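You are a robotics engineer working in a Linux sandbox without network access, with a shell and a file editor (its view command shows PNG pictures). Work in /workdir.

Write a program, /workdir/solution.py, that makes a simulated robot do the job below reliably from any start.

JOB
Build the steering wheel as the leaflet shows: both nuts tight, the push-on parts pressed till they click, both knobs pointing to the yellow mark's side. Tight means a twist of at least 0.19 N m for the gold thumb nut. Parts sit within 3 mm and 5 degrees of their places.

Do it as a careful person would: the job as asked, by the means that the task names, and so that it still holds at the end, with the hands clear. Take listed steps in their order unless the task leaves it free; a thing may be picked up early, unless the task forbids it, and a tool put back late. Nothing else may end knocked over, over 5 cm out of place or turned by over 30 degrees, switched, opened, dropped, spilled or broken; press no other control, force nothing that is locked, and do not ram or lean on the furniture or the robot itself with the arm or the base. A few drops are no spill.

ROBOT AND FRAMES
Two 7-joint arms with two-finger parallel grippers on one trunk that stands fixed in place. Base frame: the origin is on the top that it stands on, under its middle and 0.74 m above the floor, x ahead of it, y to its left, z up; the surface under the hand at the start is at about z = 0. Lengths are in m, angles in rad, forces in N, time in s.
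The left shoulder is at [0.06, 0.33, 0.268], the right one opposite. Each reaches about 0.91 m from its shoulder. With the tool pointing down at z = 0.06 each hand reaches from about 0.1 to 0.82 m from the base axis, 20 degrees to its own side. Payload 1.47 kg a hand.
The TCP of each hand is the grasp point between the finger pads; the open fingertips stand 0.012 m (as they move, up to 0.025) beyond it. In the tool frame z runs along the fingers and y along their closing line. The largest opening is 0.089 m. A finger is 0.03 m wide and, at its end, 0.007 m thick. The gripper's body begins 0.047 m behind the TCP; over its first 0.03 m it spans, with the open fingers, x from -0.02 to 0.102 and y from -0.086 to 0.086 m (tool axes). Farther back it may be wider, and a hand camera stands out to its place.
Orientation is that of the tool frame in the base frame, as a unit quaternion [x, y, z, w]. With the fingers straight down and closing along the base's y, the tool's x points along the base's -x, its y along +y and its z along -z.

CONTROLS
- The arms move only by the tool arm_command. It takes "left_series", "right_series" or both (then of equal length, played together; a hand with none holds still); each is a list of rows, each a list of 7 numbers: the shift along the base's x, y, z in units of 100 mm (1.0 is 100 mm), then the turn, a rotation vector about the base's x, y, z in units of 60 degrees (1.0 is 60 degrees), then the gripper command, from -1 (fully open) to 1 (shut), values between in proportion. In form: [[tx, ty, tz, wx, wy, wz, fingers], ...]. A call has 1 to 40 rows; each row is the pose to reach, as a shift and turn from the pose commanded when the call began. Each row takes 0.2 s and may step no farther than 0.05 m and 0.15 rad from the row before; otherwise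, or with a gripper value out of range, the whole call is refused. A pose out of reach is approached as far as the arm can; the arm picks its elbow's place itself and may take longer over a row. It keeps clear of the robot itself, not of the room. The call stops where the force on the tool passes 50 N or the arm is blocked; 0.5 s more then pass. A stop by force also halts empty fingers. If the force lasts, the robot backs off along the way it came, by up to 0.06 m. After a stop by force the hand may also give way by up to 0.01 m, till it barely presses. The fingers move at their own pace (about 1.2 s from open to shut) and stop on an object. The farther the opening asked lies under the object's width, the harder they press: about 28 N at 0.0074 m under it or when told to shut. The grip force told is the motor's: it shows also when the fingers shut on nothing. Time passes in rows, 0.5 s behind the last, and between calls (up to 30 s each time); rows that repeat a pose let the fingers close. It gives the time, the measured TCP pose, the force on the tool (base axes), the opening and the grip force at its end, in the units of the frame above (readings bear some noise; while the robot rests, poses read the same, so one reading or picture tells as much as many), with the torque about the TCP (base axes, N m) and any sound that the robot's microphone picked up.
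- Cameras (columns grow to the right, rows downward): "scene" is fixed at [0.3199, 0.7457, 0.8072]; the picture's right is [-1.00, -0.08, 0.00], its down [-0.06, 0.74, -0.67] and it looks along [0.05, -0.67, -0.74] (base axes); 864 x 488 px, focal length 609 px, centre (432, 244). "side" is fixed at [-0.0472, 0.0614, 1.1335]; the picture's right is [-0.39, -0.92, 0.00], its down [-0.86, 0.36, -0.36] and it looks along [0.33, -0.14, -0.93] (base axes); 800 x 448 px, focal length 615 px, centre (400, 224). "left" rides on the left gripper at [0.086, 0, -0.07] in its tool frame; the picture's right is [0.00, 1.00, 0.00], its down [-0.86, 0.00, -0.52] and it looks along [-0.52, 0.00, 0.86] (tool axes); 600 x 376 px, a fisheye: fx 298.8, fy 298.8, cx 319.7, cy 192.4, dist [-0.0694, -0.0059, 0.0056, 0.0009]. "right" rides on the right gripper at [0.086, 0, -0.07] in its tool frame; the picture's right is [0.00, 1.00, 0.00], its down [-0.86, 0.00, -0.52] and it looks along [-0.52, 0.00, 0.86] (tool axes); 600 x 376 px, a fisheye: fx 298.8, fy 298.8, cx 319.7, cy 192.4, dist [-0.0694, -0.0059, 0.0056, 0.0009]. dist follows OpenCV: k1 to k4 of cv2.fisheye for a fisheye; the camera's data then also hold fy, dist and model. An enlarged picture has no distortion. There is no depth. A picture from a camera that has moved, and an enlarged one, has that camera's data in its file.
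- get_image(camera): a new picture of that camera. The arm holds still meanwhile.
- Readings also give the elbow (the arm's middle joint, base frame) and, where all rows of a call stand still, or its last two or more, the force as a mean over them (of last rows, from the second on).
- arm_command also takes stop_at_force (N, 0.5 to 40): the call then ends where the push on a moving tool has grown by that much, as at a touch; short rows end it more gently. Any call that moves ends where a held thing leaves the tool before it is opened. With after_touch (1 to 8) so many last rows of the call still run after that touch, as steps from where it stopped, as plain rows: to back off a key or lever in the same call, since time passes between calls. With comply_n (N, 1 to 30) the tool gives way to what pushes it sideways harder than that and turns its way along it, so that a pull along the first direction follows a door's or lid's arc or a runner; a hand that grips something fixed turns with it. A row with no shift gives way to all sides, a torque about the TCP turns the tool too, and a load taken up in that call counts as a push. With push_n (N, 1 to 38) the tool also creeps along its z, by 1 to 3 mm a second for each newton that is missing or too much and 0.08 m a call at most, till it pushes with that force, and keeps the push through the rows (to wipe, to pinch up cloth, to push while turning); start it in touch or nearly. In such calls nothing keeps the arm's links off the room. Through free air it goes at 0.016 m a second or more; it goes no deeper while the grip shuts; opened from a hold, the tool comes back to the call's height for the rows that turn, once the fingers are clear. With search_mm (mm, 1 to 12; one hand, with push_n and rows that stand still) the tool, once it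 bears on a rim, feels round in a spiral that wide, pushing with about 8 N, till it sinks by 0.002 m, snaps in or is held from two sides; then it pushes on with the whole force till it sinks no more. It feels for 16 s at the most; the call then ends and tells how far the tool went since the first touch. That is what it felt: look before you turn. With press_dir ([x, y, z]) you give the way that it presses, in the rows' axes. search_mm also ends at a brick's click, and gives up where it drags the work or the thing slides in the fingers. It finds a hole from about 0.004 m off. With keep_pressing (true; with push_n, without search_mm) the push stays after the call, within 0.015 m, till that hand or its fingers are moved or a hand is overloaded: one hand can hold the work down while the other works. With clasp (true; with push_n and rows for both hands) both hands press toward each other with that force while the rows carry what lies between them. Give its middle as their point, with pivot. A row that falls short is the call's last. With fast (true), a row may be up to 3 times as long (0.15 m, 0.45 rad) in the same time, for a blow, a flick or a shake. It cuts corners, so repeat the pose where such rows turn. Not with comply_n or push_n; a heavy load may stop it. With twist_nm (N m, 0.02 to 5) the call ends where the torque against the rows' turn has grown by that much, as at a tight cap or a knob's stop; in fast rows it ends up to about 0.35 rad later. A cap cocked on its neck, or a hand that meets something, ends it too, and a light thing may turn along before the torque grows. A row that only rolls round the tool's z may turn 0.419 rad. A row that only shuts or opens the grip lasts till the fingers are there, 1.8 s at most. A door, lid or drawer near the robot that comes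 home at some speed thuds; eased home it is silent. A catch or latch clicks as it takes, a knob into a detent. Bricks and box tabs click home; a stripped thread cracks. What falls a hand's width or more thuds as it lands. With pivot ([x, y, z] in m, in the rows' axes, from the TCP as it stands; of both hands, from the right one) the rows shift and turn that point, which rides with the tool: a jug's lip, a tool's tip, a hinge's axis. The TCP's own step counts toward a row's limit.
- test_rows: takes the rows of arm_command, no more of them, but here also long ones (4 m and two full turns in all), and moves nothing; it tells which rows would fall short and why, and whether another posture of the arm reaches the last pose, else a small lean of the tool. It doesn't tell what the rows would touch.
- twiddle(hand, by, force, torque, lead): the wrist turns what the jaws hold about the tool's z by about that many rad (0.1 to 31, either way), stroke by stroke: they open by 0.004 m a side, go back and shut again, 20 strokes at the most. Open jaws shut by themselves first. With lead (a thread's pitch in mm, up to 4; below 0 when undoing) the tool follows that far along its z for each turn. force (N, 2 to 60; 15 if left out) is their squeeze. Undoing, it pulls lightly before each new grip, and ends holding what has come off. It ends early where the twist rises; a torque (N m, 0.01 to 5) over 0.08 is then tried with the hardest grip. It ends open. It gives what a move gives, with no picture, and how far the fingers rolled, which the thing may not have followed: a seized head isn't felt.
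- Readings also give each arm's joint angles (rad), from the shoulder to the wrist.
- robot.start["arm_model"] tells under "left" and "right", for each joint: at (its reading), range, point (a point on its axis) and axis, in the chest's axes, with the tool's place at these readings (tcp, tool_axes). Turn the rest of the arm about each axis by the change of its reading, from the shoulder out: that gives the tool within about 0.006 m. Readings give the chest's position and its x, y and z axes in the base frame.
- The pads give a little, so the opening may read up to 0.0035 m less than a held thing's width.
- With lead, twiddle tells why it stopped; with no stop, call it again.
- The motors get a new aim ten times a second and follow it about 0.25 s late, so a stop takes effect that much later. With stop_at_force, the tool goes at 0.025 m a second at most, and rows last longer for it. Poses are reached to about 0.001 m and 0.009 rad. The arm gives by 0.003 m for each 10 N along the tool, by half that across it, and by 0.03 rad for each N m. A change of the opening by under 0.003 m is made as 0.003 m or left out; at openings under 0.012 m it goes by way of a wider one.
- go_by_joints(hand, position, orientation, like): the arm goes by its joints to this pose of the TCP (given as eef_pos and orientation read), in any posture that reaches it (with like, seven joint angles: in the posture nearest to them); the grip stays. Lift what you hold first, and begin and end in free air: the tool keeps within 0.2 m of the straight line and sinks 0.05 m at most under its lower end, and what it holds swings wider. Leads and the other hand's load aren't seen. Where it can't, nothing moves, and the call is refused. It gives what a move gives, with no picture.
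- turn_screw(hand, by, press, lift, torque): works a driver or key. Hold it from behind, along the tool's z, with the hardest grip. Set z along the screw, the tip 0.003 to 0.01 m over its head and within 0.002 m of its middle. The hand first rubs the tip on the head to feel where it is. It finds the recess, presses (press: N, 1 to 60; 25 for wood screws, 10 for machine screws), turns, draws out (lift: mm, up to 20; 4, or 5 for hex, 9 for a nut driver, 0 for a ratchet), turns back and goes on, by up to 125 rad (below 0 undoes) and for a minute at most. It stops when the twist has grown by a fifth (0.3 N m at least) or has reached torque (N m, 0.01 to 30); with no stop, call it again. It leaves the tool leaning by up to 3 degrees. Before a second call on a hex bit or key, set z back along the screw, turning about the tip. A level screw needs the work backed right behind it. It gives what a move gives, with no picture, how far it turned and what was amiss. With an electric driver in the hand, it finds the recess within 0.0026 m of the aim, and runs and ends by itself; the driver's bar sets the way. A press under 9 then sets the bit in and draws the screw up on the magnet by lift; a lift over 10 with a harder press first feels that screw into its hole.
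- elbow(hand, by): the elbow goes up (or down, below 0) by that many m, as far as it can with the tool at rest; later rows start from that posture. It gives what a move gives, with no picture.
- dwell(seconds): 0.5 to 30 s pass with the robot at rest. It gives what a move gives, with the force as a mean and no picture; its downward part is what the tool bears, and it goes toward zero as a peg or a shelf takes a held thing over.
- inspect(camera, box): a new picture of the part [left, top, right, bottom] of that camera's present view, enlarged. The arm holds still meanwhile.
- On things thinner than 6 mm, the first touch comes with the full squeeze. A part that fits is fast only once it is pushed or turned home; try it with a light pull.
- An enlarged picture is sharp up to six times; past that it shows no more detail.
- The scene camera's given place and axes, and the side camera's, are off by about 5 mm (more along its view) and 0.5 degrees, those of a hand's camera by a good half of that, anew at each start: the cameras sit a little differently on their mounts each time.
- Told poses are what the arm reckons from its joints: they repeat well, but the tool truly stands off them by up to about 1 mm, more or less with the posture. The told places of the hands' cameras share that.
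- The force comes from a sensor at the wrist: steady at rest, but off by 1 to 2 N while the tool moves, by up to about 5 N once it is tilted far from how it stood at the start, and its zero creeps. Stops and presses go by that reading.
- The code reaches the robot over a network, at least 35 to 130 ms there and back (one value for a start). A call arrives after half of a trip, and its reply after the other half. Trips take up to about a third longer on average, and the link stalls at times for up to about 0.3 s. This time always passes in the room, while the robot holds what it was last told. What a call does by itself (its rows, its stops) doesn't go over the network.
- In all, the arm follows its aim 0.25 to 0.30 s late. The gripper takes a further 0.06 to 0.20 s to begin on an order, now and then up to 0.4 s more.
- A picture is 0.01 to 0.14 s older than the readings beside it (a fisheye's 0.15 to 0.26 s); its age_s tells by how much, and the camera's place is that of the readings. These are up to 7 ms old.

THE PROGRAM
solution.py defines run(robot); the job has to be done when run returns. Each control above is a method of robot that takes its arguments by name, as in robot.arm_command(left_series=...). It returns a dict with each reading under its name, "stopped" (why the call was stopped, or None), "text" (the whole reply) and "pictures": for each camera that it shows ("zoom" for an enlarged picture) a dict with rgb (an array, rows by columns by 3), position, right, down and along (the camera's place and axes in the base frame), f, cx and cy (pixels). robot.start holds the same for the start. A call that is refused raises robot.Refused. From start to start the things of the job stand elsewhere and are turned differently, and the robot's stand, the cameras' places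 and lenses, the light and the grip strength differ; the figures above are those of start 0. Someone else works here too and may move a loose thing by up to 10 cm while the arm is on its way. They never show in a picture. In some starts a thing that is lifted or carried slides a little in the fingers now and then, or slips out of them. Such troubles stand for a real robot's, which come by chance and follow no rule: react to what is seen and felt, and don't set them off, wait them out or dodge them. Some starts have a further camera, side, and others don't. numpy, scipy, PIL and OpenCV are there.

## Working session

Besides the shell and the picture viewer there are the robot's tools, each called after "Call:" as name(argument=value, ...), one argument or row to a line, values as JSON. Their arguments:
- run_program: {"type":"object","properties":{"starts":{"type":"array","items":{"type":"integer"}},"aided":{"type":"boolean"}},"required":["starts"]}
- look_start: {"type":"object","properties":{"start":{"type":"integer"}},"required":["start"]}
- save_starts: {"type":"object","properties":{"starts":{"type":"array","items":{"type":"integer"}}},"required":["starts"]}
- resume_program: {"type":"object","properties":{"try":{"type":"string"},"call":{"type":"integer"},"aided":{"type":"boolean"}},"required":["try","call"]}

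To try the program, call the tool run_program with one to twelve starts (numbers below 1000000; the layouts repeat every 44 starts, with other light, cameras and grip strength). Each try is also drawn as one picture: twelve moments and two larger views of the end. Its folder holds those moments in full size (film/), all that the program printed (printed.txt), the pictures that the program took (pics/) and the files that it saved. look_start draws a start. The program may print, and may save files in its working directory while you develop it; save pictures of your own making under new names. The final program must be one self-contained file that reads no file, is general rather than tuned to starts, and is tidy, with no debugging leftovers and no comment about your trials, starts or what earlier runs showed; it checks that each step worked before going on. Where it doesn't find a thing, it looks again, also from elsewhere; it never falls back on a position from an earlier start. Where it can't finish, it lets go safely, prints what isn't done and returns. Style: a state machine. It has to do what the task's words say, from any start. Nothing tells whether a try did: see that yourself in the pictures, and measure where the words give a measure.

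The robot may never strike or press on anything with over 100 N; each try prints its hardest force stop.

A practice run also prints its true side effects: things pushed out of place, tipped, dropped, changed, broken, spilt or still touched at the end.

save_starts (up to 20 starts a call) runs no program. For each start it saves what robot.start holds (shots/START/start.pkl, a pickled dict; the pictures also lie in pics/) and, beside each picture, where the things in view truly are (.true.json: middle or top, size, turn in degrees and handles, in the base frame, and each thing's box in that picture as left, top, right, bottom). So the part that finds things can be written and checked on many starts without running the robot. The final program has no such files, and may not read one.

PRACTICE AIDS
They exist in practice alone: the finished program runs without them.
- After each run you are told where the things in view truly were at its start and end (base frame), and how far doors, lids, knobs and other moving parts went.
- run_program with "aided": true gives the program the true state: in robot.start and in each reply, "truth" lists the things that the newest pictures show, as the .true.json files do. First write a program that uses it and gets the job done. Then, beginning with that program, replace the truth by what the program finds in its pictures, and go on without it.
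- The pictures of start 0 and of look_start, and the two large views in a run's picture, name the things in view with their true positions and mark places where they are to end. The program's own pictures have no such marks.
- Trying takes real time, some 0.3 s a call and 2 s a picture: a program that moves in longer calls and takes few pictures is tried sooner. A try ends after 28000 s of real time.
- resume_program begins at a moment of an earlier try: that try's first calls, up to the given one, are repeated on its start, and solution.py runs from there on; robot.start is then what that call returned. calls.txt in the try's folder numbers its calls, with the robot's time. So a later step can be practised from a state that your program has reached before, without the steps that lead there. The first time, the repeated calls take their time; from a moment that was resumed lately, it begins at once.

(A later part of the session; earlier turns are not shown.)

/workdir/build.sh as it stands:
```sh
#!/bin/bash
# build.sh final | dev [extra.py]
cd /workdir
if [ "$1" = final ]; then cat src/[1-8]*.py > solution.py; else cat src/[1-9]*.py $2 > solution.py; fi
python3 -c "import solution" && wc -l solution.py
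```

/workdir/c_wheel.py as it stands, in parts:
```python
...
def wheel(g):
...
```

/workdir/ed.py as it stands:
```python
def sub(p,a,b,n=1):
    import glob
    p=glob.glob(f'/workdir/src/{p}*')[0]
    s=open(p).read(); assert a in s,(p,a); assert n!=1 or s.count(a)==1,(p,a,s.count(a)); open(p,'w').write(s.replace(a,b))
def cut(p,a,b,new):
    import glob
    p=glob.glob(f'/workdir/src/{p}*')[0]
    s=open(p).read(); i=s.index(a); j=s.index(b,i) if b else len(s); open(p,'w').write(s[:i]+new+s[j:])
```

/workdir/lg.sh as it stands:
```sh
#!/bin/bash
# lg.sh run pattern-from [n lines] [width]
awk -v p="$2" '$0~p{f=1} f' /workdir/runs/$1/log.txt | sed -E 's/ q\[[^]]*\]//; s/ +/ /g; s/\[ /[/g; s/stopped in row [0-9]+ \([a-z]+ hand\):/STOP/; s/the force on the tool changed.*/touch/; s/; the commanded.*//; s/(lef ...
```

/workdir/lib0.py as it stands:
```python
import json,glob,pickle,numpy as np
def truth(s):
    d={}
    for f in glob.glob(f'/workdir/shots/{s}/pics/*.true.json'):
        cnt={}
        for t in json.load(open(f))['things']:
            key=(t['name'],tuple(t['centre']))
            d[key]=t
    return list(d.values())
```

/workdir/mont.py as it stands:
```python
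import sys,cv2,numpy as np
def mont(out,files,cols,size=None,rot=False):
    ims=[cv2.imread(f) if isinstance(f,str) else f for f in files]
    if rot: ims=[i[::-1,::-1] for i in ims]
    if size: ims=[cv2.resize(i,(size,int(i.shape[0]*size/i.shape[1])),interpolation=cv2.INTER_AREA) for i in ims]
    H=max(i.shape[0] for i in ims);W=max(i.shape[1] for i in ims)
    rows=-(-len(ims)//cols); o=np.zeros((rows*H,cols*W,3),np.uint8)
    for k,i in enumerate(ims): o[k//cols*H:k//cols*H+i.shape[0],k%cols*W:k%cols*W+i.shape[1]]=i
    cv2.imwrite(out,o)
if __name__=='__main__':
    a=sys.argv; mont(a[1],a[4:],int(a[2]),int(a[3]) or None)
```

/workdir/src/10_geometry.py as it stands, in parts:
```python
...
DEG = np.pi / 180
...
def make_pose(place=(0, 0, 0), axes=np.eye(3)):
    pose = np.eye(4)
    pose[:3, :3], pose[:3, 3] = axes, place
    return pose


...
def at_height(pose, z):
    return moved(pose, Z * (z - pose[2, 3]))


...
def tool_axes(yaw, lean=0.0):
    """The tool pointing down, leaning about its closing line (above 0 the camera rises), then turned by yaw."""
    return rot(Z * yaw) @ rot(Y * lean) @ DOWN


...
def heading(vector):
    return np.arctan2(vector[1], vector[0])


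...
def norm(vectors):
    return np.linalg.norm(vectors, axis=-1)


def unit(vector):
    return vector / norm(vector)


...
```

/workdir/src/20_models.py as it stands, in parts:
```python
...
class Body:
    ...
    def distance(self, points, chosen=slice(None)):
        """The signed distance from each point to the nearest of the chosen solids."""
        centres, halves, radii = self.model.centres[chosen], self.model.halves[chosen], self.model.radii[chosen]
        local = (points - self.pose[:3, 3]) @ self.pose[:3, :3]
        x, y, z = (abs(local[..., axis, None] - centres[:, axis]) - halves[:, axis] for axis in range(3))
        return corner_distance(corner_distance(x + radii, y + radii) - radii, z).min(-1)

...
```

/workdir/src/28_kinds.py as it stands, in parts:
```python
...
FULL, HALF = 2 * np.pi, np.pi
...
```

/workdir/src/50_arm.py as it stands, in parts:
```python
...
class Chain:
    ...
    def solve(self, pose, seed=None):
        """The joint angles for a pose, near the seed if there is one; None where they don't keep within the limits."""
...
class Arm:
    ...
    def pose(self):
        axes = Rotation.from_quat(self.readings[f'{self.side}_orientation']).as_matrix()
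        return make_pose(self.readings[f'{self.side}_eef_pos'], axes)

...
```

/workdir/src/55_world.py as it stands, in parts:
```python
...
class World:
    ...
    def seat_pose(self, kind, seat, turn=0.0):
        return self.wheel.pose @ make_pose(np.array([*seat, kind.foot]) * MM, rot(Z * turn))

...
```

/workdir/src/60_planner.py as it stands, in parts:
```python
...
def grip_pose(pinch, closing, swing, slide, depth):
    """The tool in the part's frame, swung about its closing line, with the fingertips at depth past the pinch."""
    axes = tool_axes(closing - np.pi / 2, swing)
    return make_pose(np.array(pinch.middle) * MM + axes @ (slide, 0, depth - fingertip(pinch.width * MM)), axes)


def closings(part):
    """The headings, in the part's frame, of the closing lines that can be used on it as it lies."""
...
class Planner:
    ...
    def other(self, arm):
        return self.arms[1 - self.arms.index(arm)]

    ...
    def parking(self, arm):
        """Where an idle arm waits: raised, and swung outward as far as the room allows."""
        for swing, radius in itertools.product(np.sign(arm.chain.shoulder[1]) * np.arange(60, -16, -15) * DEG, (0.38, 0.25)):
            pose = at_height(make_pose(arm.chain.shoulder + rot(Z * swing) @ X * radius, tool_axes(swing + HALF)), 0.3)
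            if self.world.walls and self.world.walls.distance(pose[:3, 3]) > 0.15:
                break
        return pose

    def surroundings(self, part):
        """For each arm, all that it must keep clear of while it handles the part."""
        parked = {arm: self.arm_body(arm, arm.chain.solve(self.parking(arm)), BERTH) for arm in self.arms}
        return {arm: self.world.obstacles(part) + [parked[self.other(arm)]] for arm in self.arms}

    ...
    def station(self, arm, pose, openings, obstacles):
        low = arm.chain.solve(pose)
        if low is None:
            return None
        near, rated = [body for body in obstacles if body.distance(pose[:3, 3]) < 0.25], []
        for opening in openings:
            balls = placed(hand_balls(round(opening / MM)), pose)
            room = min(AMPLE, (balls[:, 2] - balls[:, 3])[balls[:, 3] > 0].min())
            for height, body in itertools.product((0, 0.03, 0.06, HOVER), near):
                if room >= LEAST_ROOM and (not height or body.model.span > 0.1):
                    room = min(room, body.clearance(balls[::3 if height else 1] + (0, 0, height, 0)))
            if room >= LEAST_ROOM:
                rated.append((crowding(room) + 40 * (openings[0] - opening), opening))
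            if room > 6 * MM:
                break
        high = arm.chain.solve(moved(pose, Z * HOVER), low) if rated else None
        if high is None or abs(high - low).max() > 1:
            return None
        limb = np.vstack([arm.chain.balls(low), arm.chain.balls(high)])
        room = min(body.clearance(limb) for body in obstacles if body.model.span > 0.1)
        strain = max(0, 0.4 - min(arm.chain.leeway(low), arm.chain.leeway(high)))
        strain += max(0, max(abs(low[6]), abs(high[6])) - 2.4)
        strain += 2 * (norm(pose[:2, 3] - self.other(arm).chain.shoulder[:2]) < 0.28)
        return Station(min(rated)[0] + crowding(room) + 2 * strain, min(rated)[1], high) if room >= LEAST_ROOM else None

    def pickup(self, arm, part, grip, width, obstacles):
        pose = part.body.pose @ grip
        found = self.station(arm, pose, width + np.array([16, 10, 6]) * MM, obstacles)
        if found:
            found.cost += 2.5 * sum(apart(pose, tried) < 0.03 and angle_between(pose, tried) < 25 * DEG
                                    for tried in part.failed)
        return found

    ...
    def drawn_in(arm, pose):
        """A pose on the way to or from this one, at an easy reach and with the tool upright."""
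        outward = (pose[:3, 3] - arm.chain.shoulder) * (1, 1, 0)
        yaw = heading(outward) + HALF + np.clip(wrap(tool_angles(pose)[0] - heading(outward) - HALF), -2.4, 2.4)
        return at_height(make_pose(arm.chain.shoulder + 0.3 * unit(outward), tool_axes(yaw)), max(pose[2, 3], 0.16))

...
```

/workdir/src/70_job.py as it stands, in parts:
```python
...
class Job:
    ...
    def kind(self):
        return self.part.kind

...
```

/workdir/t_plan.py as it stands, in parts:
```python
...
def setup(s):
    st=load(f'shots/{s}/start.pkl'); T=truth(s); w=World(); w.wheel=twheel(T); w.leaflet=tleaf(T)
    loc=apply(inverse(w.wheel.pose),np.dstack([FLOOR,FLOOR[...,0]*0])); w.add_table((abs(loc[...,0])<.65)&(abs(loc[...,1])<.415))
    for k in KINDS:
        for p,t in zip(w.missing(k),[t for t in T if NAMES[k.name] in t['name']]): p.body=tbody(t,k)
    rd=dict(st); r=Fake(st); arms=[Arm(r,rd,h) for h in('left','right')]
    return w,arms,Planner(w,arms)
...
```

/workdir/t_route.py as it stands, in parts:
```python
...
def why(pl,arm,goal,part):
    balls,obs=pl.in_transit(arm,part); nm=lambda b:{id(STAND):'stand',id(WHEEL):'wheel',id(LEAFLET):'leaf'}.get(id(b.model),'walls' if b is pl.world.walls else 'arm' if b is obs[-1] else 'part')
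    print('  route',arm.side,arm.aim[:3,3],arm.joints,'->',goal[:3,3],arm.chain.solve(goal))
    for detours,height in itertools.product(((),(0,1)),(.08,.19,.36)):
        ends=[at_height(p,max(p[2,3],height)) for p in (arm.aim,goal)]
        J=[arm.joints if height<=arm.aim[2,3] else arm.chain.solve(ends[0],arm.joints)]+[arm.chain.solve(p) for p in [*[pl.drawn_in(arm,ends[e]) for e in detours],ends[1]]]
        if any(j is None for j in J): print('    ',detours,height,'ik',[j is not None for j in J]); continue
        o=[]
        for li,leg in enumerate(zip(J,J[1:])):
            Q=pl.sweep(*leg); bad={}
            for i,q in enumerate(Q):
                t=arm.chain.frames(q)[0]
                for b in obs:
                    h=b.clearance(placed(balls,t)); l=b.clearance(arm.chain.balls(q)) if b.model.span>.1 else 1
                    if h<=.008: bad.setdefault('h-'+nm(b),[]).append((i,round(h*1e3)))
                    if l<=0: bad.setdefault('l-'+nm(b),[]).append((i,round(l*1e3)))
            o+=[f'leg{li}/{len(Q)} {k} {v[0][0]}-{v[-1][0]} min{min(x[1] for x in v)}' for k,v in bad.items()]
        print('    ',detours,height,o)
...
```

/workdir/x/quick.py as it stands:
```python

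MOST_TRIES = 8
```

```bash
cd /workdir && cat > t_a.py <<'EOF'
from t_plan import *
for s in range(34):
    w,arms,pl=setup(s); print(s,w.wheel.pose[:2,3],round(heading(w.wheel.pose[:3,1])/DEG),[pl.parking(a)[:2,3] for a in arms], [round(float(w.walls.distance(a.chain.shoulder)),2) for a in arms])
EOF
python3 t_a.py; python3 t_route.py 7;  python3 t_plan.py 29
```

```text
0 [ 0.38 -0.07] 0 [array([0.19, 0.55]), array([ 0.25, -0.66])] [0.38, 0.52]
1 [ 0.38 -0.07] 0 [array([0.19, 0.55]), array([ 0.25, -0.66])] [0.38, 0.52]
2 [ 0.38 -0.02] 0 [array([0.19, 0.55]), array([ 0.19, -0.55])] [0.43, 0.47]
3 [ 0.38 -0.07] 0 [array([0.19, 0.55]), array([ 0.25, -0.66])] [0.38, 0.52]
4 [ 0.33 -0.07] 0 [array([0.19, 0.55]), array([ 0.25, -0.66])] [0.38, 0.52]
5 [0.38 0.08] 0 [array([0.25, 0.66]), array([ 0.19, -0.55])] [0.53, 0.37]
6 [0.38 0.03] 0 [array([0.25, 0.66]), array([ 0.18, -0.55])] [0.48, 0.42]
7 [ 0.39 -0.13] 45 [array([0.3 , 0.27]), array([ 0.25, -0.66])] [0.22, 0.68]
8 [ 0.38 -0.07] 0 [array([0.19, 0.55]), array([ 0.25, -0.66])] [0.38, 0.52]
9 [0.33 0.13] 0 [array([0.25, 0.66]), array([ 0.28, -0.46])] [0.58, 0.32]
10 [ 0.38 -0.02] 0 [array([0.19, 0.55]), array([ 0.18, -0.55])] [0.43, 0.47]
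11 [0.38 0.13] 0 [array([0.25, 0.66]), array([ 0.28, -0.45])] [0.58, 0.32]
12 [0.38 0.03] 0 [array([0.25, 0.66]), array([ 0.19, -0.55])] [0.48, 0.42]
13 [0.38 0.08] 0 [array([0.25, 0.66]), array([ 0.19, -0.55])] [0.53, 0.37]
14 [ 0.38 -0.07] 0 [array([0.19, 0.55]), array([ 0.25, -0.66])] [0.38, 0.52]
15 [0.38 0.13] 0 [array([0.25, 0.66]), array([ 0.28, -0.45])] [0.58, 0.32]
16 [ 0.38 -0.07] 0 [array([0.19, 0.55]), array([ 0.25, -0.66])] [0.38, 0.52]
17 [0.38 0.03] 0 [array([0.25, 0.66]), array([ 0.18, -0.55])] [0.48, 0.42]
18 [ 0.38 -0.07] 0 [array([0.19, 0.55]), array([ 0.25, -0.66])] [0.38, 0.52]
19 [ 0.38 -0.02] 0 [array([0.19, 0.55]), array([ 0.19, -0.55])] [0.43, 0.47]
20 [0.38 0.03] 0 [array([0.25, 0.66]), array([ 0.19, -0.55])] [0.48, 0.42]
21 [0.33 0.08] 0 [array([0.25, 0.66]), array([ 0.18, -0.55])] [0.53, 0.37]
22 [ 0.38 -0.07] 0 [array([0.19, 0.55]), array([ 0.25, -0.66])] [0.38, 0.52]
23 [ 0.38 -0.07] 0 [array([0.19, 0.55]), array([ 0.25, -0.66])] [0.38, 0.52]
24 [0.38 0.03] 0 [array([0.25, 0.66]), array([ 0.18, -0.55])] [0.48, 0.42]
25 [0.38 0.03] 0 [array([0.25, 0.66]), array([ 0.19, -0.55])] [0.48, 0.42]
26 [ 0.38 -0.07] 0 [array([0.19, 0.55]), array([ 0.25, -0.66])] [0.38, 0.52]
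27 [ 0.33 -0.07] 0 [array([0.18, 0.55]), array([ 0.25, -0.66])] [0.38, 0.52]
28 [ 0.38 -0.17] 0 [array([0.28, 0.45]), array([ 0.25, -0.66])] [0.28, 0.62]
29 [ 0.33 -0.12] 0 [array([0.24, 0.51]), array([ 0.25, -0.66])] [0.33, 0.57]
30 [ 0.33 -0.02] 0 [array([0.19, 0.55]), array([ 0.18, -0.55])] [0.43, 0.47]
31 [ 0.33 -0.02] 0 [array([0.19, 0.55]), array([ 0.18, -0.55])] [0.43, 0.47]
32 [ 0.33 -0.12] 0 [array([0.24, 0.51]), array([ 0.25, -0.66])] [0.33, 0.57]
33 [0.38 0.08] 0 [array([0.25, 0.66]), array([ 0.18, -0.55])] [0.53, 0.37]
START 7
29 31s 
   mount circuit board [0.36 0.16 0.01] l c1.1 w12 op8 d0.35 lean -0>-0 0.1s 
   shift0 light bar [ 0.17 -0.05  0.01] l c4.7 w20 op8 d0.40 lean -0>-0 0.9s 
   shift1 light bar [0.15 0.05 0.01] r c1.7 w56 op8 d0.40 lean -25>51 0.4s 
   mount light bar [0.15 0.05 0.01] r c2.9 w56 op8 d0.39 lean 0>-0 0.1s 
   shift0 display [0.2  0.22 0.01] l c0.6 w58 op8 d0.18 lean -30>-30 0.3s 
   mount display [0.35 0.2  0.01] l c1.2 w58 op8 d0.32 lean -0>-0 0.0s 
   mount face plate [ 0.31 -0.56  0.01] r c2.3 w26 op8 d0.33 lean -0>-0 0.0s 
   shift0 thumb nut [ 0.16 -0.15  0.01] r c0.5 w23 op8 d0.21 lean -30>-30 1.2s 
   mount thumb nut [ 0.15 -0.08  0.01] r c1.2 w23 op8 d0.27 lean -0>-0 0.1s 
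   mount thumb nut [0.24 0.12 0.01] r c5.3 w23 op8 d0.49 lean -0>-0 22.5s 
   mount orange knob [ 0.41 -0.36  0.01] r c1.3 w20 op8 d0.36 lean -0>-0 0.2s 
   mount purple knob [0.59 0.18 0.01] l c1.6 w20 op8 d0.55 lean -0>-0 0.1s nolow 
   shift0 red cap [ 0.15 -0.29  0.01] r c2.8 w19 op8 d0.10 lean -30>-30 2.9s 
   mount red cap [ 0.33 -0.45  0.01] r c1.6 w19 op8 d0.29 lean -0>-0 0.1s 
   mount yellow cap [ 0.34 -0.34  0.01] r c1.6 w19 op8 d0.28 lean -0>-0 0.1s 
   mount green cap [ 0.23 -0.02  0.01] r c1.3 w19 op8 d0.35 lean -0>-0 0.1s 
   mount blue cap [ 0.52 -0.55  0.01] r c1.6 w19 op8 d0.51 lean -0>-0 0.1s 
   mount hand grip [0.33 0.34 0.01] l c1.8 w28 op8 d0.27 lean -0>-0 0.0s 
   mount hand grip [ 0.59 -0.52  0.01] r c1.8 w28 op8 d0.57 lean -0>-0 0.0sTraceback (most recent call last):
  File "/workdir/t_route.py", line 27, in <module>
    for s in map(int,sys.argv[1:]): seen[0]=0; print('START',s); t_plan.print=lambda *a,**k:None; play(s,*setup(s),None)
                                                                                                  ~~~~^^^^^^^^^^^^^^^^^^
  File "/workdir/t_plan.py", line 38, in play
    x=ways(pl,g,p,k)
  File "/workdir/t_plan.py", line 28, in ways
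    if next(pl.routes(arm,goal,p),None) is None: out+=' NOCARRY'
       ~~~~^^^^^^^^^^^^^^^^^^^^^^^^^^^^
  File "/workdir/t_route.py", line 24, in routes
    if x is None and seen[0]<2: seen[0]+=1; why(s,arm,goal,part)
                                            ~~~^^^^^^^^^^^^^^^^^
  File "/workdir/t_route.py", line 4, in why
    balls,obs=pl.in_transit(arm,part); nm=lambda b:{id(STAND):'stand',id(WHEEL):'wheel',id(LEAFLET):'leaf'}.get(id(b.model),'walls' if b is pl.world.walls else 'arm' if b is obs[-1] else 'part')
              ~~~~~~~~~~~~~^^^^^^^^^^
TypeError: Planner.in_transit() missing 1 required positional argument: 'berth'
```

```bash
cd /workdir && python3 - <<'EOF'
from dev import *
out=[]
for s in (7,9,11,28,29,15):
    fs=sorted(glob.glob(f'shots/{s}/pics/*scene.png')); out.append(cv2.resize(cv2.imread(fs[0]),(640,360)))
mont('v/a.png',out,3)
EOF
ls runs/023_start7 runs/023_start7/film | head -30
```

```text
runs/023_start7:
calls.txt
film
film.png
fits
log.txt
pics
printed.txt
solution.py

runs/023_start7/film:
00_0s.png
01_22s.png
02_42s.png
03_68s.png
04_88s.png
05_114s.png
06_136s.png
07_177s.png
08_218s.png
09_274s.png
10_330s.png
11_400s.png
```

View /workdir/v/a.png

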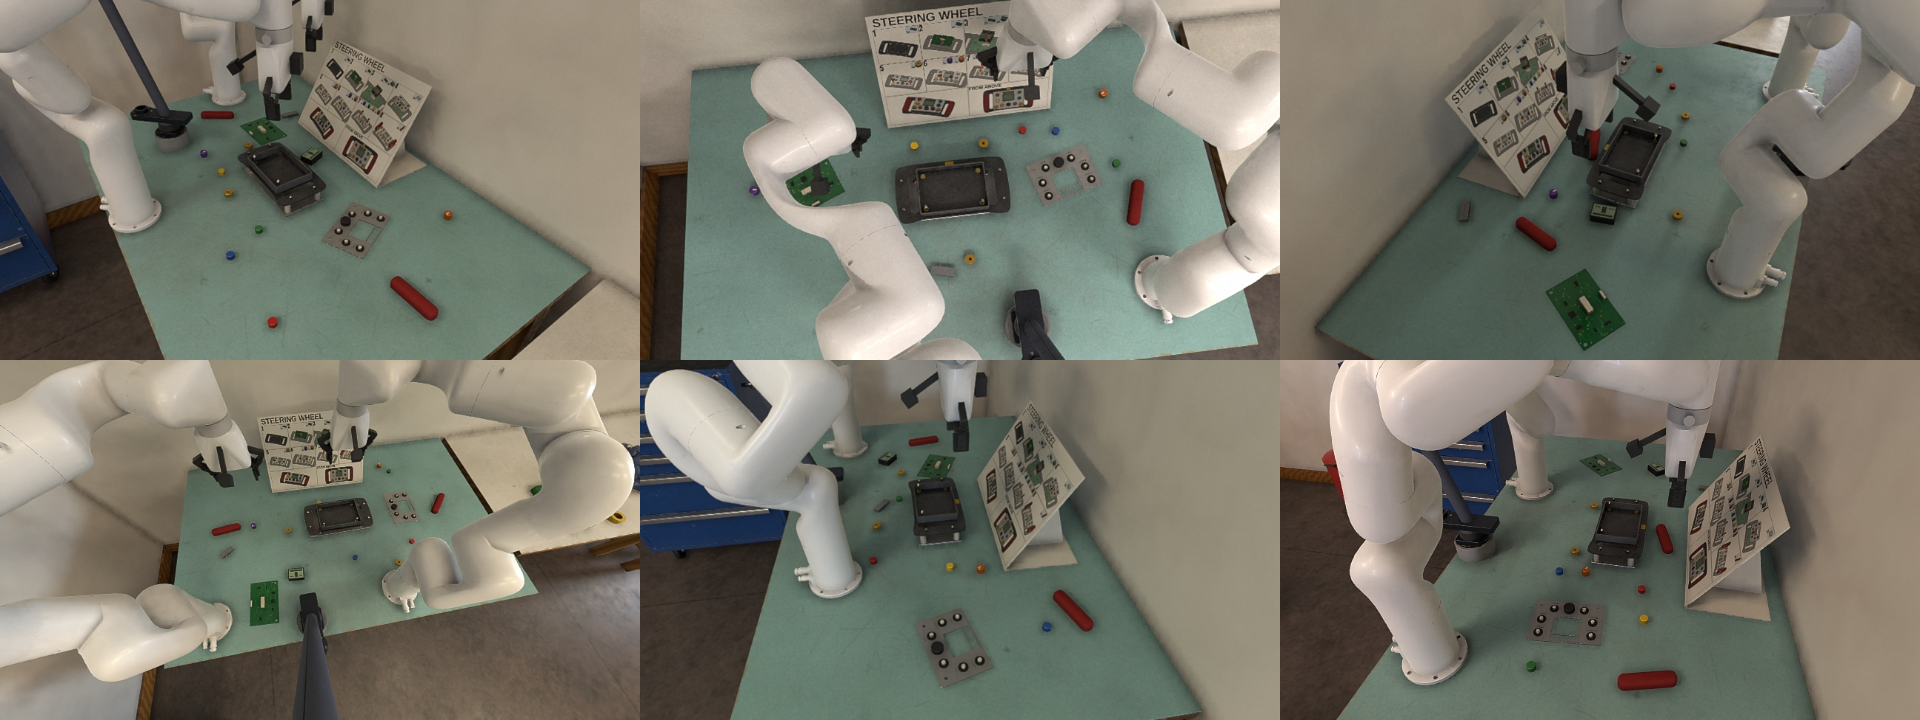

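```bash
cd /workdir && sed -i 's/pl.in_transit(arm,part)/pl.in_transit(arm,part,0)/; s/for i,q in enumerate(Q)/for i,(q,mg) in enumerate(Q)/; s/h<=.008/h<=mg/' t_route.py && python3 t_route.py 7; cat > t_a.py <<'EOF'
from t_plan import *
w,arms,pl=setup(7); p=w.parts[0]; ob=pl.surroundings(p); a=arms[0]
print(p.body.pose, a.chain.limits.T)
for c in closings(p):
    g=grip_pose(p.kind.pinch,c,0,0,.0035); P=p.body.pose@g
    for a in arms:
        s=pl.pickup(a,p,g,.012,ob[a]); e=pl.station(a,w.seat_pose(p.kind,(0,0))@g,[.017],ob[a]); print(a.side,c,a.chain.solve(P),s and s.cost,a.chain.solve(w.seat_pose(p.kind,(0,0))@g),e and e.cost)
a=arms[0]
for r in (.2,.25,.3):
  for z in (.3,.4,.5,.55,.6):
    print(r,z,a.chain.solve(at_height(make_pose(a.chain.shoulder+X*r,tool_axes(HALF)),z)))
EOF
python3 t_a.py
```

```text
START 7
  route left [0.04 0.18 0.05] [ 2.18 -0.45  0.    3.06 -0.44  0.97 -0.45] -> [0.19 0.04 0.05] [ 1.33  0.17  0.    2.41 -0.33  1.03 -0.35]
     () 0.08 ['leg0/18 l-stand 4-11 min-46', 'leg0/18 h-stand 5-15 min-28']
     () 0.19 ['leg0/19 h-stand 5-11 min-22', 'leg0/19 l-stand 5-12 min-50']
     () 0.36 ['leg0/19 h-stand 5-11 min-23', 'leg0/19 l-stand 5-12 min-51']
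     (0, 1) 0.08 ['leg0/10 h-stand 5-9 min-27', 'leg0/10 l-stand 5-9 min-26', 'leg1/12 h-stand 0-4 min-39']
     (0, 1) 0.19 ['leg0/11 h-stand 5-10 min-25', 'leg0/11 l-stand 6-10 min-24', 'leg1/12 h-stand 0-4 min-39']
     (0, 1) 0.36 ['leg0/12 h-stand 6-11 min-27', 'leg0/12 l-stand 7-11 min-24', 'leg1/12 h-stand 0-4 min-39']
[[-0.72 -0.69  0.    0.26]
 [ 0.69 -0.72  0.    0.13]
 [ 0.    0.    1.    0.  ]
 [ 0.    0.    0.    1.  ]] [[-3.05 -2.02 -3.05 -0.05 -3.05 -1.66 -3.05]
 [ 3.05  2.06  3.05  3.16  3.05  3.11  3.05]]
left 1.5707963267948966 [ 0.82 -0.14  0.    2.91 -0.    0.37  0.05] 0.34262751857912493 None None
right 1.5707963267948966 [ 1.17  0.4   0.    2.16 -0.    0.58  1.93] None [ 0.54 -0.    0.    2.54  0.    0.61 -1.82] 0.09357144007407413
left 4.71238898038469 None None [ 0.95  0.5   0.    1.81 -0.    0.83  0.16] 0.09357144007407413
right 4.71238898038469 [ 1.17  0.4   0.    2.15  0.    0.59 -1.21] None [ 0.54 -0.01  0.    2.54 -0.    0.61  1.32] 0.09357144007407413
0.2 0.3 [ 0.   -1.    0.    2.58 -0.    1.57  0.  ]
0.2 0.4 [ 0.   -0.88  0.    2.23 -0.    1.8   0.  ]
0.2 0.5 [ 0.   -0.7   0.    1.81 -0.    2.03  0.  ]
0.2 0.55 [ 0.   -0.58  0.    1.56 -0.    2.16  0.  ]
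0.2 0.6 [ 0.   -0.43  0.    1.25 -0.    2.32  0.  ]
0.25 0.3 [ 0.   -0.81  0.    2.49 -0.    1.46  0.  ]
0.25 0.4 [ 0.   -0.72  0.    2.16 -0.    1.71  0.  ]
0.25 0.5 [ 0.   -0.57  0.    1.74 -0.    1.96  0.  ]
0.25 0.55 [ 0.   -0.45  0.    1.48 -0.    2.11  0.  ]
0.25 0.6 [ 0.   -0.29  0.    1.15 -0.    2.29  0.  ]
0.3 0.3 [ 0.   -0.62  0.    2.39 -0.    1.37  0.  ]
0.3 0.4 [ 0.   -0.56  0.    2.06 -0.    1.64  0.  ]
0.3 0.5 [ 0.   -0.42  0.    1.64 -0.    1.92  0.  ]
0.3 0.55 [ 0.   -0.31  0.    1.37 -0.    2.08  0.  ]
0.3 0.6 [ 0.   -0.13  0.    1.   -0.    2.28 -0.  ]
```

```bash
cd /workdir && cat > e5.py <<'EOF'
from ed import *
sub('60',"strain += 2 * (norm(pose[:2, 3] - self.other(arm).chain.shoulder[:2]) < 0.28)","strain += 20 * max(0, 0.29 - norm(pose[:2, 3] - self.other(arm).chain.shoulder[:2]))")
sub('60',"tool_axes(swing + HALF)), 0.3)","tool_axes(swing + HALF)), 0.48)")
sub('60',"arm.chain.shoulder + 0.3 * unit(outward)","arm.chain.shoulder + 0.24 * unit(outward)")
EOF
python3 e5.py; (python3 t_plan.py $(seq 0 16) > o1.txt 2>&1 & python3 t_plan.py $(seq 17 33) > o2.txt 2>&1; wait); cat o1.txt o2.txt | grep -v '^[0-9]* [0-9]*s$'; ./build.sh dev x/quick.py
```

```text
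0 8s 
   mount orange knob [ 0.21 -0.48  0.01] r c4.4 w20 op8 d0.22 lean -0>-0 0.2s
1 7s 
   mount circuit board [0.23 0.19 0.01] r c4.4 w12 op8 d0.55 lean -0>-0 0.0s 
   mount green cap [ 0.16 -0.14  0.01] l c4.7 w19 op8 d0.48 lean -0>-0 1.1s
4 7s 
   mount thumb nut [ 0.27 -0.31  0.01] l c4.6 w23 op8 d0.68 lean -0>-0 0.2s
6 4s 
   mount face plate [ 0.64 -0.3   0.01] r c2.6 w26 op8 d0.55 lean -0>-0 0.0s nolow
7 8s 
   shift0 hand grip [0.07 0.18 0.01] l c2.3 w29 op8 d0.15 lean -30>-30 0.6s nolow NOCARRY
8 3s 
   mount circuit board [0.27 0.3  0.01] r c4.9 w12 op8 d0.66 lean -0>-0 0.0s 
   shift0 light bar [0.73 0.3  0.01] l c1.5 w56 op8 d0.66 lean 60>-30 0.2s nolow
12 6s 
   mount hand grip [ 0.27 -0.3   0.01] r c4.0 w28 op8 d0.22 lean -0>-0 0.1s
19 7s 
   mount thumb nut [0.2  0.16 0.01] r c4.0 w23 op8 d0.51 lean -0>-0 0.2s 
   mount blue cap [ 0.64 -0.38  0.01] r c1.7 w19 op8 d0.58 lean -0>-0 0.1s nolow
20 4s 
   mount hand grip [0.69 0.42 0.01] l c3.2 w28 op8 d0.64 lean -0>-0 0.1s nolow
21 5s 
   shift0 light bar [0.21 0.19 0.01] l c6.3 w20 op8 d0.21 lean 15>15 0.6s
29 8s 
   mount thumb nut [ 0.16 -0.15  0.01] l c4.5 w23 op8 d0.49 lean -0>-0 0.2s 
   mount purple knob [0.59 0.18 0.01] l c1.6 w20 op8 d0.55 lean -0>-0 0.1s nolow
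33 6s 
   mount thumb nut [ 0.17 -0.14  0.01] l c4.0 w23 op8 d0.49 lean -0>-0 0.2s
1890 solution.py
```

```bash
cd /workdir && python3 - <<'EOF'
from ed import *
sub('60',"strain += 20 * max(0, 0.29","strain += 40 * max(0, 0.28")
EOF
./build.sh dev x/quick.py; python3 t_route.py 7
```

```text
1890 solution.py
START 7
  route left [0.04 0.18 0.05] [ 2.18 -0.45  0.    3.06 -0.44  0.97 -0.45] -> [0.19 0.04 0.05] [ 1.33  0.17  0.    2.41 -0.33  1.03 -0.35]
     () 0.08 ['leg0/18 l-stand 4-11 min-46', 'leg0/18 h-stand 5-15 min-28']
     () 0.19 ['leg0/19 h-stand 5-11 min-22', 'leg0/19 l-stand 5-12 min-50']
     () 0.36 ['leg0/19 h-stand 5-11 min-23', 'leg0/19 l-stand 5-12 min-51']
     (0, 1) 0.08 ['leg1/12 h-stand 1-4 min-6']
     (0, 1) 0.19 ['leg1/12 h-stand 1-4 min-6']
     (0, 1) 0.36 ['leg1/12 h-stand 1-4 min-6']
```

Call:
run_program(
  starts=[9,10,13,0],
  aided=true,
)

```text
start 9: the program ran to its end; ended at 1091 s after 564 calls; force stops 0; side effects: none; picture: runs/025_start9/film.png
truly, at the start (base frame, m): green circuit board middle [0.383, 0.481, 0.006], turned 113.0 degrees; aluminium face plate middle [0.346, -0.15, 0.008], turned 105.0 degrees; dash display middle [0.169, 0.301, 0.01], turned -179.0 degrees; shift light bar middle [0.145, 0.174, 0.006], turned 77.0 degrees; gold thumb nut middle [0.449, 0.039, 0.008], turned 86.0 degrees; gold thumb nut middle [0.164, 0.107, 0.008], turned -123.0 degrees; orange knob middle [0.551, -0.289, 0.009], turned 30.0 degrees; purple knob middle [0.392, 0.611, 0.009], turned 176.0 degrees; red button cap middle [0.475, -0.066, 0.007], turned 89.0 degrees; yellow button cap middle [0.464, 0.212, 0.007], turned -164.0 degrees; green button cap middle [0.359, -0.285, 0.007], turned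 -40.0 degrees; blue button cap middle [0.463, -0.149, 0.007], turned 110.0 degrees; red hand grip middle [0.537, 0.447, 0.01], turned -149.0 degrees; red hand grip middle [0.256, -0.311, 0.01], turned -109.0 degrees; leaflet middle [0.62, 0.065, 0.133], turned -89.0 degrees; carbon wheel plate middle [0.331, 0.13, 0.044], turned -90.0 degrees
truly, at the end (base frame, m): green circuit board middle [0.328, 0.13, 0.056], turned -90.0 degrees; aluminium face plate middle [0.328, 0.131, 0.074], turned -90.0 degrees; dash display middle [0.34, 0.13, 0.062], turned -90.0 degrees; shift light bar middle [0.372, 0.13, 0.062], turned -90.0 degrees; gold thumb nut middle [0.288, 0.196, 0.077], turned 147.0 degrees; gold thumb nut middle [0.288, 0.064, 0.077], turned -104.0 degrees; orange knob middle [0.295, 0.166, 0.08], turned -89.0 degrees; purple knob middle [0.295, 0.096, 0.08], turned -94.0 degrees; red button cap middle [0.364, 0.188, 0.078], turned 56.0 degrees; yellow button cap middle [0.328, 0.189, 0.078], turned 162.0 degrees; green button cap middle [0.364, 0.072, 0.078], turned 44.0 degrees; blue button cap middle [0.463, -0.149, 0.007], turned 110.0 degrees; red hand grip middle [0.537, 0.447, 0.01], turned -149.0 degrees; red hand grip middle [0.256, -0.311, 0.01], turned -109.0 degrees
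Not mounted: green cap, blue cap, hand grip, hand grip

start 10: the program ran to its end; ended at 1071 s after 547 calls; force stops 0; side effects: none; picture: runs/025_start10/film.png
truly, at the start (base frame, m): green circuit board middle [0.656, 0.437, 0.006], turned -121.0 degrees; aluminium face plate middle [0.416, -0.232, 0.008], turned 5.0 degrees; dash display middle [0.127, 0.221, 0.01], turned 106.0 degrees; shift light bar middle [0.309, 0.146, 0.006], turned -10.0 degrees; gold thumb nut middle [0.295, -0.186, 0.008], turned 177.0 degrees; gold thumb nut middle [0.538, 0.085, 0.008], turned -88.0 degrees; orange knob middle [0.259, -0.454, 0.009], turned -41.0 degrees; purple knob middle [0.53, 0.376, 0.009], turned -6.0 degrees; red button cap middle [0.665, -0.273, 0.007], turned -1.0 degrees; yellow button cap middle [0.253, -0.11, 0.007], turned -159.0 degrees; green button cap middle [0.202, -0.257, 0.007], turned -83.0 degrees; blue button cap middle [0.426, -0.47, 0.007], turned 150.0 degrees; red hand grip middle [0.457, 0.305, 0.01], turned -86.0 degrees; red hand grip middle [0.462, -0.352, 0.01], turned 77.0 degrees; carbon wheel plate middle [0.381, -0.02, 0.044], turned -90.0 degrees; leaflet middle [0.672, -0.017, 0.133], turned -91.0 degrees
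truly, at the end (base frame, m): green circuit board middle [0.378, -0.02, 0.056], turned -88.0 degrees; aluminium face plate middle [0.378, -0.02, 0.074], turned -88.0 degrees; dash display middle [0.39, -0.019, 0.062], turned -88.0 degrees; shift light bar middle [0.422, -0.018, 0.062], turned 92.0 degrees; gold thumb nut middle [0.341, -0.088, 0.077], turned 162.0 degrees; gold thumb nut middle [0.335, 0.044, 0.076], turned -141.0 degrees; orange knob middle [0.343, 0.014, 0.08], turned -79.0 degrees; purple knob middle [0.346, -0.056, 0.08], turned -83.0 degrees; red button cap middle [0.412, 0.04, 0.078], turned 92.0 degrees; yellow button cap middle [0.376, 0.038, 0.078], turned -119.0 degrees; green button cap middle [0.416, -0.076, 0.079], turned -54.0 degrees; blue button cap middle [0.426, -0.47, 0.007], turned 150.0 degrees; red hand grip middle [0.457, 0.305, 0.01], turned -86.0 degrees; red hand grip middle [0.462, -0.352, 0.01], turned 77.0 degrees
Not mounted: green cap, blue cap, hand grip, hand grip

start 13: the program ran to its end; ended at 416 s after 266 calls; force stops 0; side effects: none; picture: runs/025_start13/film.png
truly, at the start (base frame, m): green circuit board middle [0.366, 0.367, 0.006], turned 125.0 degrees; aluminium face plate middle [0.164, -0.15, 0.008], turned -167.0 degrees; dash display middle [0.1, 0.123, 0.01], turned 97.0 degrees; shift light bar middle [0.221, 0.498, 0.006], turned -74.0 degrees; gold thumb nut middle [0.245, 0.001, 0.008], turned -97.0 degrees; gold thumb nut middle [0.404, -0.179, 0.008], turned -110.0 degrees; orange knob middle [0.503, -0.076, 0.009], turned 72.0 degrees; purple knob middle [0.469, 0.59, 0.009], turned -170.0 degrees; red button cap middle [0.373, -0.116, 0.007], turned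 158.0 degrees; yellow button cap middle [0.491, 0.168, 0.007], turned 69.0 degrees; green button cap middle [0.511, 0.121, 0.007], turned 158.0 degrees; blue button cap middle [0.442, -0.132, 0.007], turned -54.0 degrees; red hand grip middle [0.58, 0.377, 0.01], turned 46.0 degrees; red hand grip middle [0.433, -0.231, 0.01], turned -92.0 degrees; carbon wheel plate middle [0.381, 0.08, 0.044], turned -90.0 degrees; leaflet middle [0.658, 0.053, 0.133], turned -86.0 degrees
truly, at the end (base frame, m): green circuit board middle [0.378, 0.081, 0.056], turned -90.0 degrees; aluminium face plate middle [0.164, -0.15, 0.008], turned -167.0 degrees; dash display middle [0.39, 0.081, 0.062], turned -90.0 degrees; shift light bar middle [0.422, 0.081, 0.062], turned 90.0 degrees; gold thumb nut middle [0.245, 0.001, 0.008], turned -97.0 degrees; gold thumb nut middle [0.404, -0.179, 0.008], turned -110.0 degrees; orange knob middle [0.503, -0.076, 0.009], turned 72.0 degrees; purple knob middle [0.469, 0.59, 0.009], turned -170.0 degrees; red button cap middle [0.373, -0.116, 0.007], turned 158.0 degrees; yellow button cap middle [0.491, 0.168, 0.007], turned 69.0 degrees; green button cap middle [0.511, 0.121, 0.007], turned 158.0 degrees; blue button cap middle [0.442, -0.132, 0.007], turned -54.0 degrees; red hand grip middle [0.58, 0.377, 0.01], turned 46.0 degrees; red hand grip middle [0.433, -0.231, 0.01], turned -92.0 degrees
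Not mounted: display, face plate, thumb nut, thumb nut, orange knob, purple knob, red cap, yellow cap, green cap, blue cap, hand grip, hand grip

start 0: the program ran to its end; ended at 412 s after 280 calls; force stops 0; side effects: none; picture: runs/025_start0/film.png
truly, at the start (base frame, m): green circuit board middle [0.413, 0.314, 0.006], turned 72.0 degrees; aluminium face plate middle [0.402, -0.335, 0.008], turned -35.0 degrees; dash display middle [0.185, 0.231, 0.01], turned 9.0 degrees; shift light bar middle [0.482, -0.043, 0.006], turned 89.0 degrees; gold thumb nut middle [0.298, 0.093, 0.008], turned 76.0 degrees; gold thumb nut middle [0.24, -0.334, 0.008], turned 11.0 degrees; orange knob middle [0.209, -0.484, 0.009], turned -69.0 degrees; purple knob middle [0.215, 0.16, 0.009], turned -30.0 degrees; red button cap middle [0.164, -0.377, 0.007], turned 44.0 degrees; yellow button cap middle [0.375, -0.485, 0.007], turned 113.0 degrees; green button cap middle [0.271, -0.13, 0.007], turned 101.0 degrees; blue button cap middle [0.232, -0.116, 0.007], turned -101.0 degrees; red hand grip middle [0.57, 0.22, 0.01], turned 123.0 degrees; red hand grip middle [0.593, -0.371, 0.01], turned 0.0 degrees; carbon wheel plate middle [0.381, -0.07, 0.044], turned -90.0 degrees; leaflet middle [0.652, -0.074, 0.133], turned -89.0 degrees
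truly, at the end (base frame, m): green circuit board middle [0.378, -0.071, 0.056], turned -90.0 degrees; aluminium face plate middle [0.402, -0.335, 0.008], turned -35.0 degrees; dash display middle [0.39, -0.072, 0.063], turned -90.0 degrees; shift light bar middle [0.422, -0.071, 0.062], turned -90.0 degrees; gold thumb nut middle [0.298, 0.093, 0.008], turned 76.0 degrees; gold thumb nut middle [0.24, -0.334, 0.008], turned 11.0 degrees; orange knob middle [0.209, -0.484, 0.009], turned -69.0 degrees; purple knob middle [0.215, 0.16, 0.009], turned -30.0 degrees; red button cap middle [0.164, -0.377, 0.007], turned 44.0 degrees; yellow button cap middle [0.375, -0.485, 0.007], turned 113.0 degrees; green button cap middle [0.271, -0.13, 0.007], turned 101.0 degrees; blue button cap middle [0.232, -0.116, 0.007], turned -101.0 degrees; red hand grip middle [0.57, 0.22, 0.01], turned 123.0 degrees; red hand grip middle [0.593, -0.371, 0.01], turned 0.0 degrees
Not mounted: display, face plate, thumb nut, thumb nut, orange knob, purple knob, red cap, yellow cap, green cap, blue cap, hand grip, hand grip
```

```bash
cd /workdir; ./lg.sh 025_start13 "== INSERT display" 26 200; echo; ./lg.sh 025_start0 "== INSERT display" 26 200
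```

```text
== INSERT display (0, 12) t246 real 645
 173 t248 a13 r [383.7 80.5 90.4] y178.7 l3.8 g58.0 F[-0.4 -0.5 0.6] {'sf': 3} STOP touch
 174 t254 a3 r [381.2 81.5 81.8] y179.2 l3.5 g58.0 F[0.1 -1. 2.7] {'push_n': 8, 'search_mm': 3} the right tool went since the first touch: [-0.0029, 0.0001, -0.0088] STOP it sank and bears again, or i
== FASTEN display (0, 12) t254 real 689
 175 t255 a3 r [381.4 81.7 80.4] y179.3 l3.3 g58.0 F[-3.9 -5.9 15.7] {'push_n': 16}
 176 t256 a3 r [381.5 81.8 80. ] y179.3 l3.4 g58.0 F[-5.7 -8.1 22.8] {'push_n': 24}
 177 t257 a3 r [381.8 81.5 78.4] y179.3 l3.7 g58.0 F[-7.4 -11. 28.2] {'push_n': 30} heard: snap
 178 t259 a1 r [381.3 81.4 78.5] y179.5 l3.7 g63.3 F[0.1 -0.2 -0.1] 
 179 t260 a2 r [381.2 81.3 108.7] y179.5 l3.7 g63.3 F[0. -0.3 -0.1] 
 RAISED Blocked ['fasten:1691', 'press:1709', 'let_go:1696', 'rise:856', 'move:853', 'follow:847', 'command:835', 'conclude:831']
== BLOCKED display (0, 12) t260 real 719
 180 t262 a1 r [381.3 81. 138.5] y179.5 l3.7 g63.3 F[0.2 -0.3 -0.1] {'sf': 20}
== FIND display (0, 12) t262 real 722
 settle #182 sh0.00 su0.00 ev0 leaflet [651.5 79. 132.7] y-90.0 t55.0 ERR [-6.5 26. -0.3] y-4.0 T0
 183 t266 go_b0 r [334.9 146.2 360. ] y149.9 l19.8 g63.3 F[0.2 -0.3 0.1] 
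 settle #185 sh0.31 su0.71 ev198 leaflet [659.6 56.6 132.7] y-85.8 t55.0 ERR [1.6 3.6 -0.3] y0.2 T0
 186 t270 go_b0 r [259.4 16.2 360.3] y150.0 l19.8 g63.3 F[0.3 -0.1 0. ] 
 settle #188 sh0.28 su0.80 ev270 leaflet [659.6 58.6 132.7] y-85.8 t55.0
 189 t275 go_b0 r [276.5 -205.2 360.3] y-150.0 l20.0 g63.3 F[0.1 -0.4 0.2] 
 settle #191 sh0.00 su0.00 ev0 leaflet [651.5 79. 132.7] y-90.0 t55.0
 192 t279 go_b0 l [260.7 676.5 361. ] y-119.9 l20.1 g70.3 F[-0.1 -0.3 0. ] 
 settle #194 sh0.33 su0.66 ev118 leaflet [660.5 38.4 132.7] y-85.9 t55.0
 195 t284 go_b0 r [310.2 -329.9 359.6] y-90.1 l20.0 g63.3 F[0.1 -0.3 0.2] 
 settle #197 sh0.24 su0.92 ev300 leaflet [655.6 58.4 132.7] y-85.7 t55.0
 198 t289 go_b0 l [276.9 455.4 360.3] y119.9 l19.8 g70.3 F[-0.2 0.1 0.7] 
 settle #200 sh0.00 su0.00 ev0 leaflet [651.5 79. 132.7] y-90.0 t55.0

== INSERT display (0, 12) t278 real 755
 195 t281 a13 l [388.1 -70.4 80.8] y0.2 l0.1 g58.1 F[0.5 0.1 0.6] {'sf': 3} STOP touch
== FASTEN display (0, 12) t281 real 767
 196 t282 a3 l [388.9 -71. 80.7] y0.1 l0.0 g58.1 F[-3.5 5.6 16.9] {'push_n': 16}
 197 t284 a3 l [389.2 -71.4 80.6] y0.1 l-0.1 g58.1 F[-5.9 8.7 24.3] {'push_n': 24}
 198 t285 a3 l [389.4 -71.5 80.2] y0.1 l-0.1 g58.1 F[-7.9 11.4 30.2] {'push_n': 30}
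 199 t287 a1 l [389.3 -71.3 80.4] y0.1 l-0.1 g63.2 F[0. 0.4 0.2] 
 200 t288 a2 l [387.7 -69.9 108.8] y0.1 l0.3 g63.2 F[0.1 0.8 0.2] 
 RAISED Blocked ['fasten:1691', 'press:1709', 'let_go:1696', 'rise:856', 'move:853', 'follow:847', 'command:835', 'conclude:831']
== BLOCKED display (0, 12) t288 real 802
 201 t290 a1 l [388.3 -70.3 139.8] y0.1 l0.2 g63.2 F[0. 0.1 -0.1] {'sf': 20}
== FIND display (0, 12) t290 real 806
 settle #203 sh0.27 su0.83 ev271 leaflet [655.3 -66.2 132.7] y-89.5 t55.0 ERR [3.3 7.8 -0.3] y-0.5 T0
 204 t293 go_b0 l [406.3 130. 360. ] y60.0 l20.1 g63.2 F[0. -0.1 0.1] 
 settle #206 sh0.62 su0.65 ev272 leaflet [651.3 -71.1 132.7] y-89.5 t55.0 ERR [-0.7 2.9 -0.3] y-0.5 T0
 207 t298 go_b0 l [406.6 130.2 360. ] y149.8 l19.9 g63.2 F[0.3 0.2 0.3] 
 settle #209 sh0.35 su1.00 ev511 leaflet [650.7 -72.6 132.7] y-89.4 t55.0 ERR [-1.3 1.4 -0.3] y-0.4 T0
 210 t302 go_b0 r [259.7 -676.5 360.8] y120.0 l19.9 g61.3 F[-0.1 -0.3 -0.2] 
 settle #212 sh0.38 su0.66 ev148 leaflet [652.6 -64. 132.7] y-89.3 t55.0 ERR [0.6 10. -0.3] y-0.3 T0
 213 t305 go_b0 l [276.2 204.7 360. ] y149.9 l20.1 g63.2 F[0.3 0. 0. ] 
 settle #215 sh0.00 su0.00 ev0 leaflet [649.8 -70.2 132.7] y-90.0 t55.0
 216 t310 go_b0 r [406.3 -529.7 360.1] y59.8 l20.1 g61.3 F[-0.4 -0.4 0.2] 
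 settle #218 sh0.20 su0.34 ev-87 leaflet [655.5 -188.6 132.7] y-84.6 t55.0
 219 t315 go_b0 l [310.2 329.9 360. ] y-90.1 l20.1 g63.2 F[-0.2 -0.6 -0.1] 
 settle #221 sh0.26 su1.00 ev351 leaflet [636.1 -84. 132.7] y-94.4 t55.0
 222 t319 go_b0 r [459.9 -330.4 360.2] y89.9 l19.9 g61.3 F[-0.2 -0.3 -0.1] 
```

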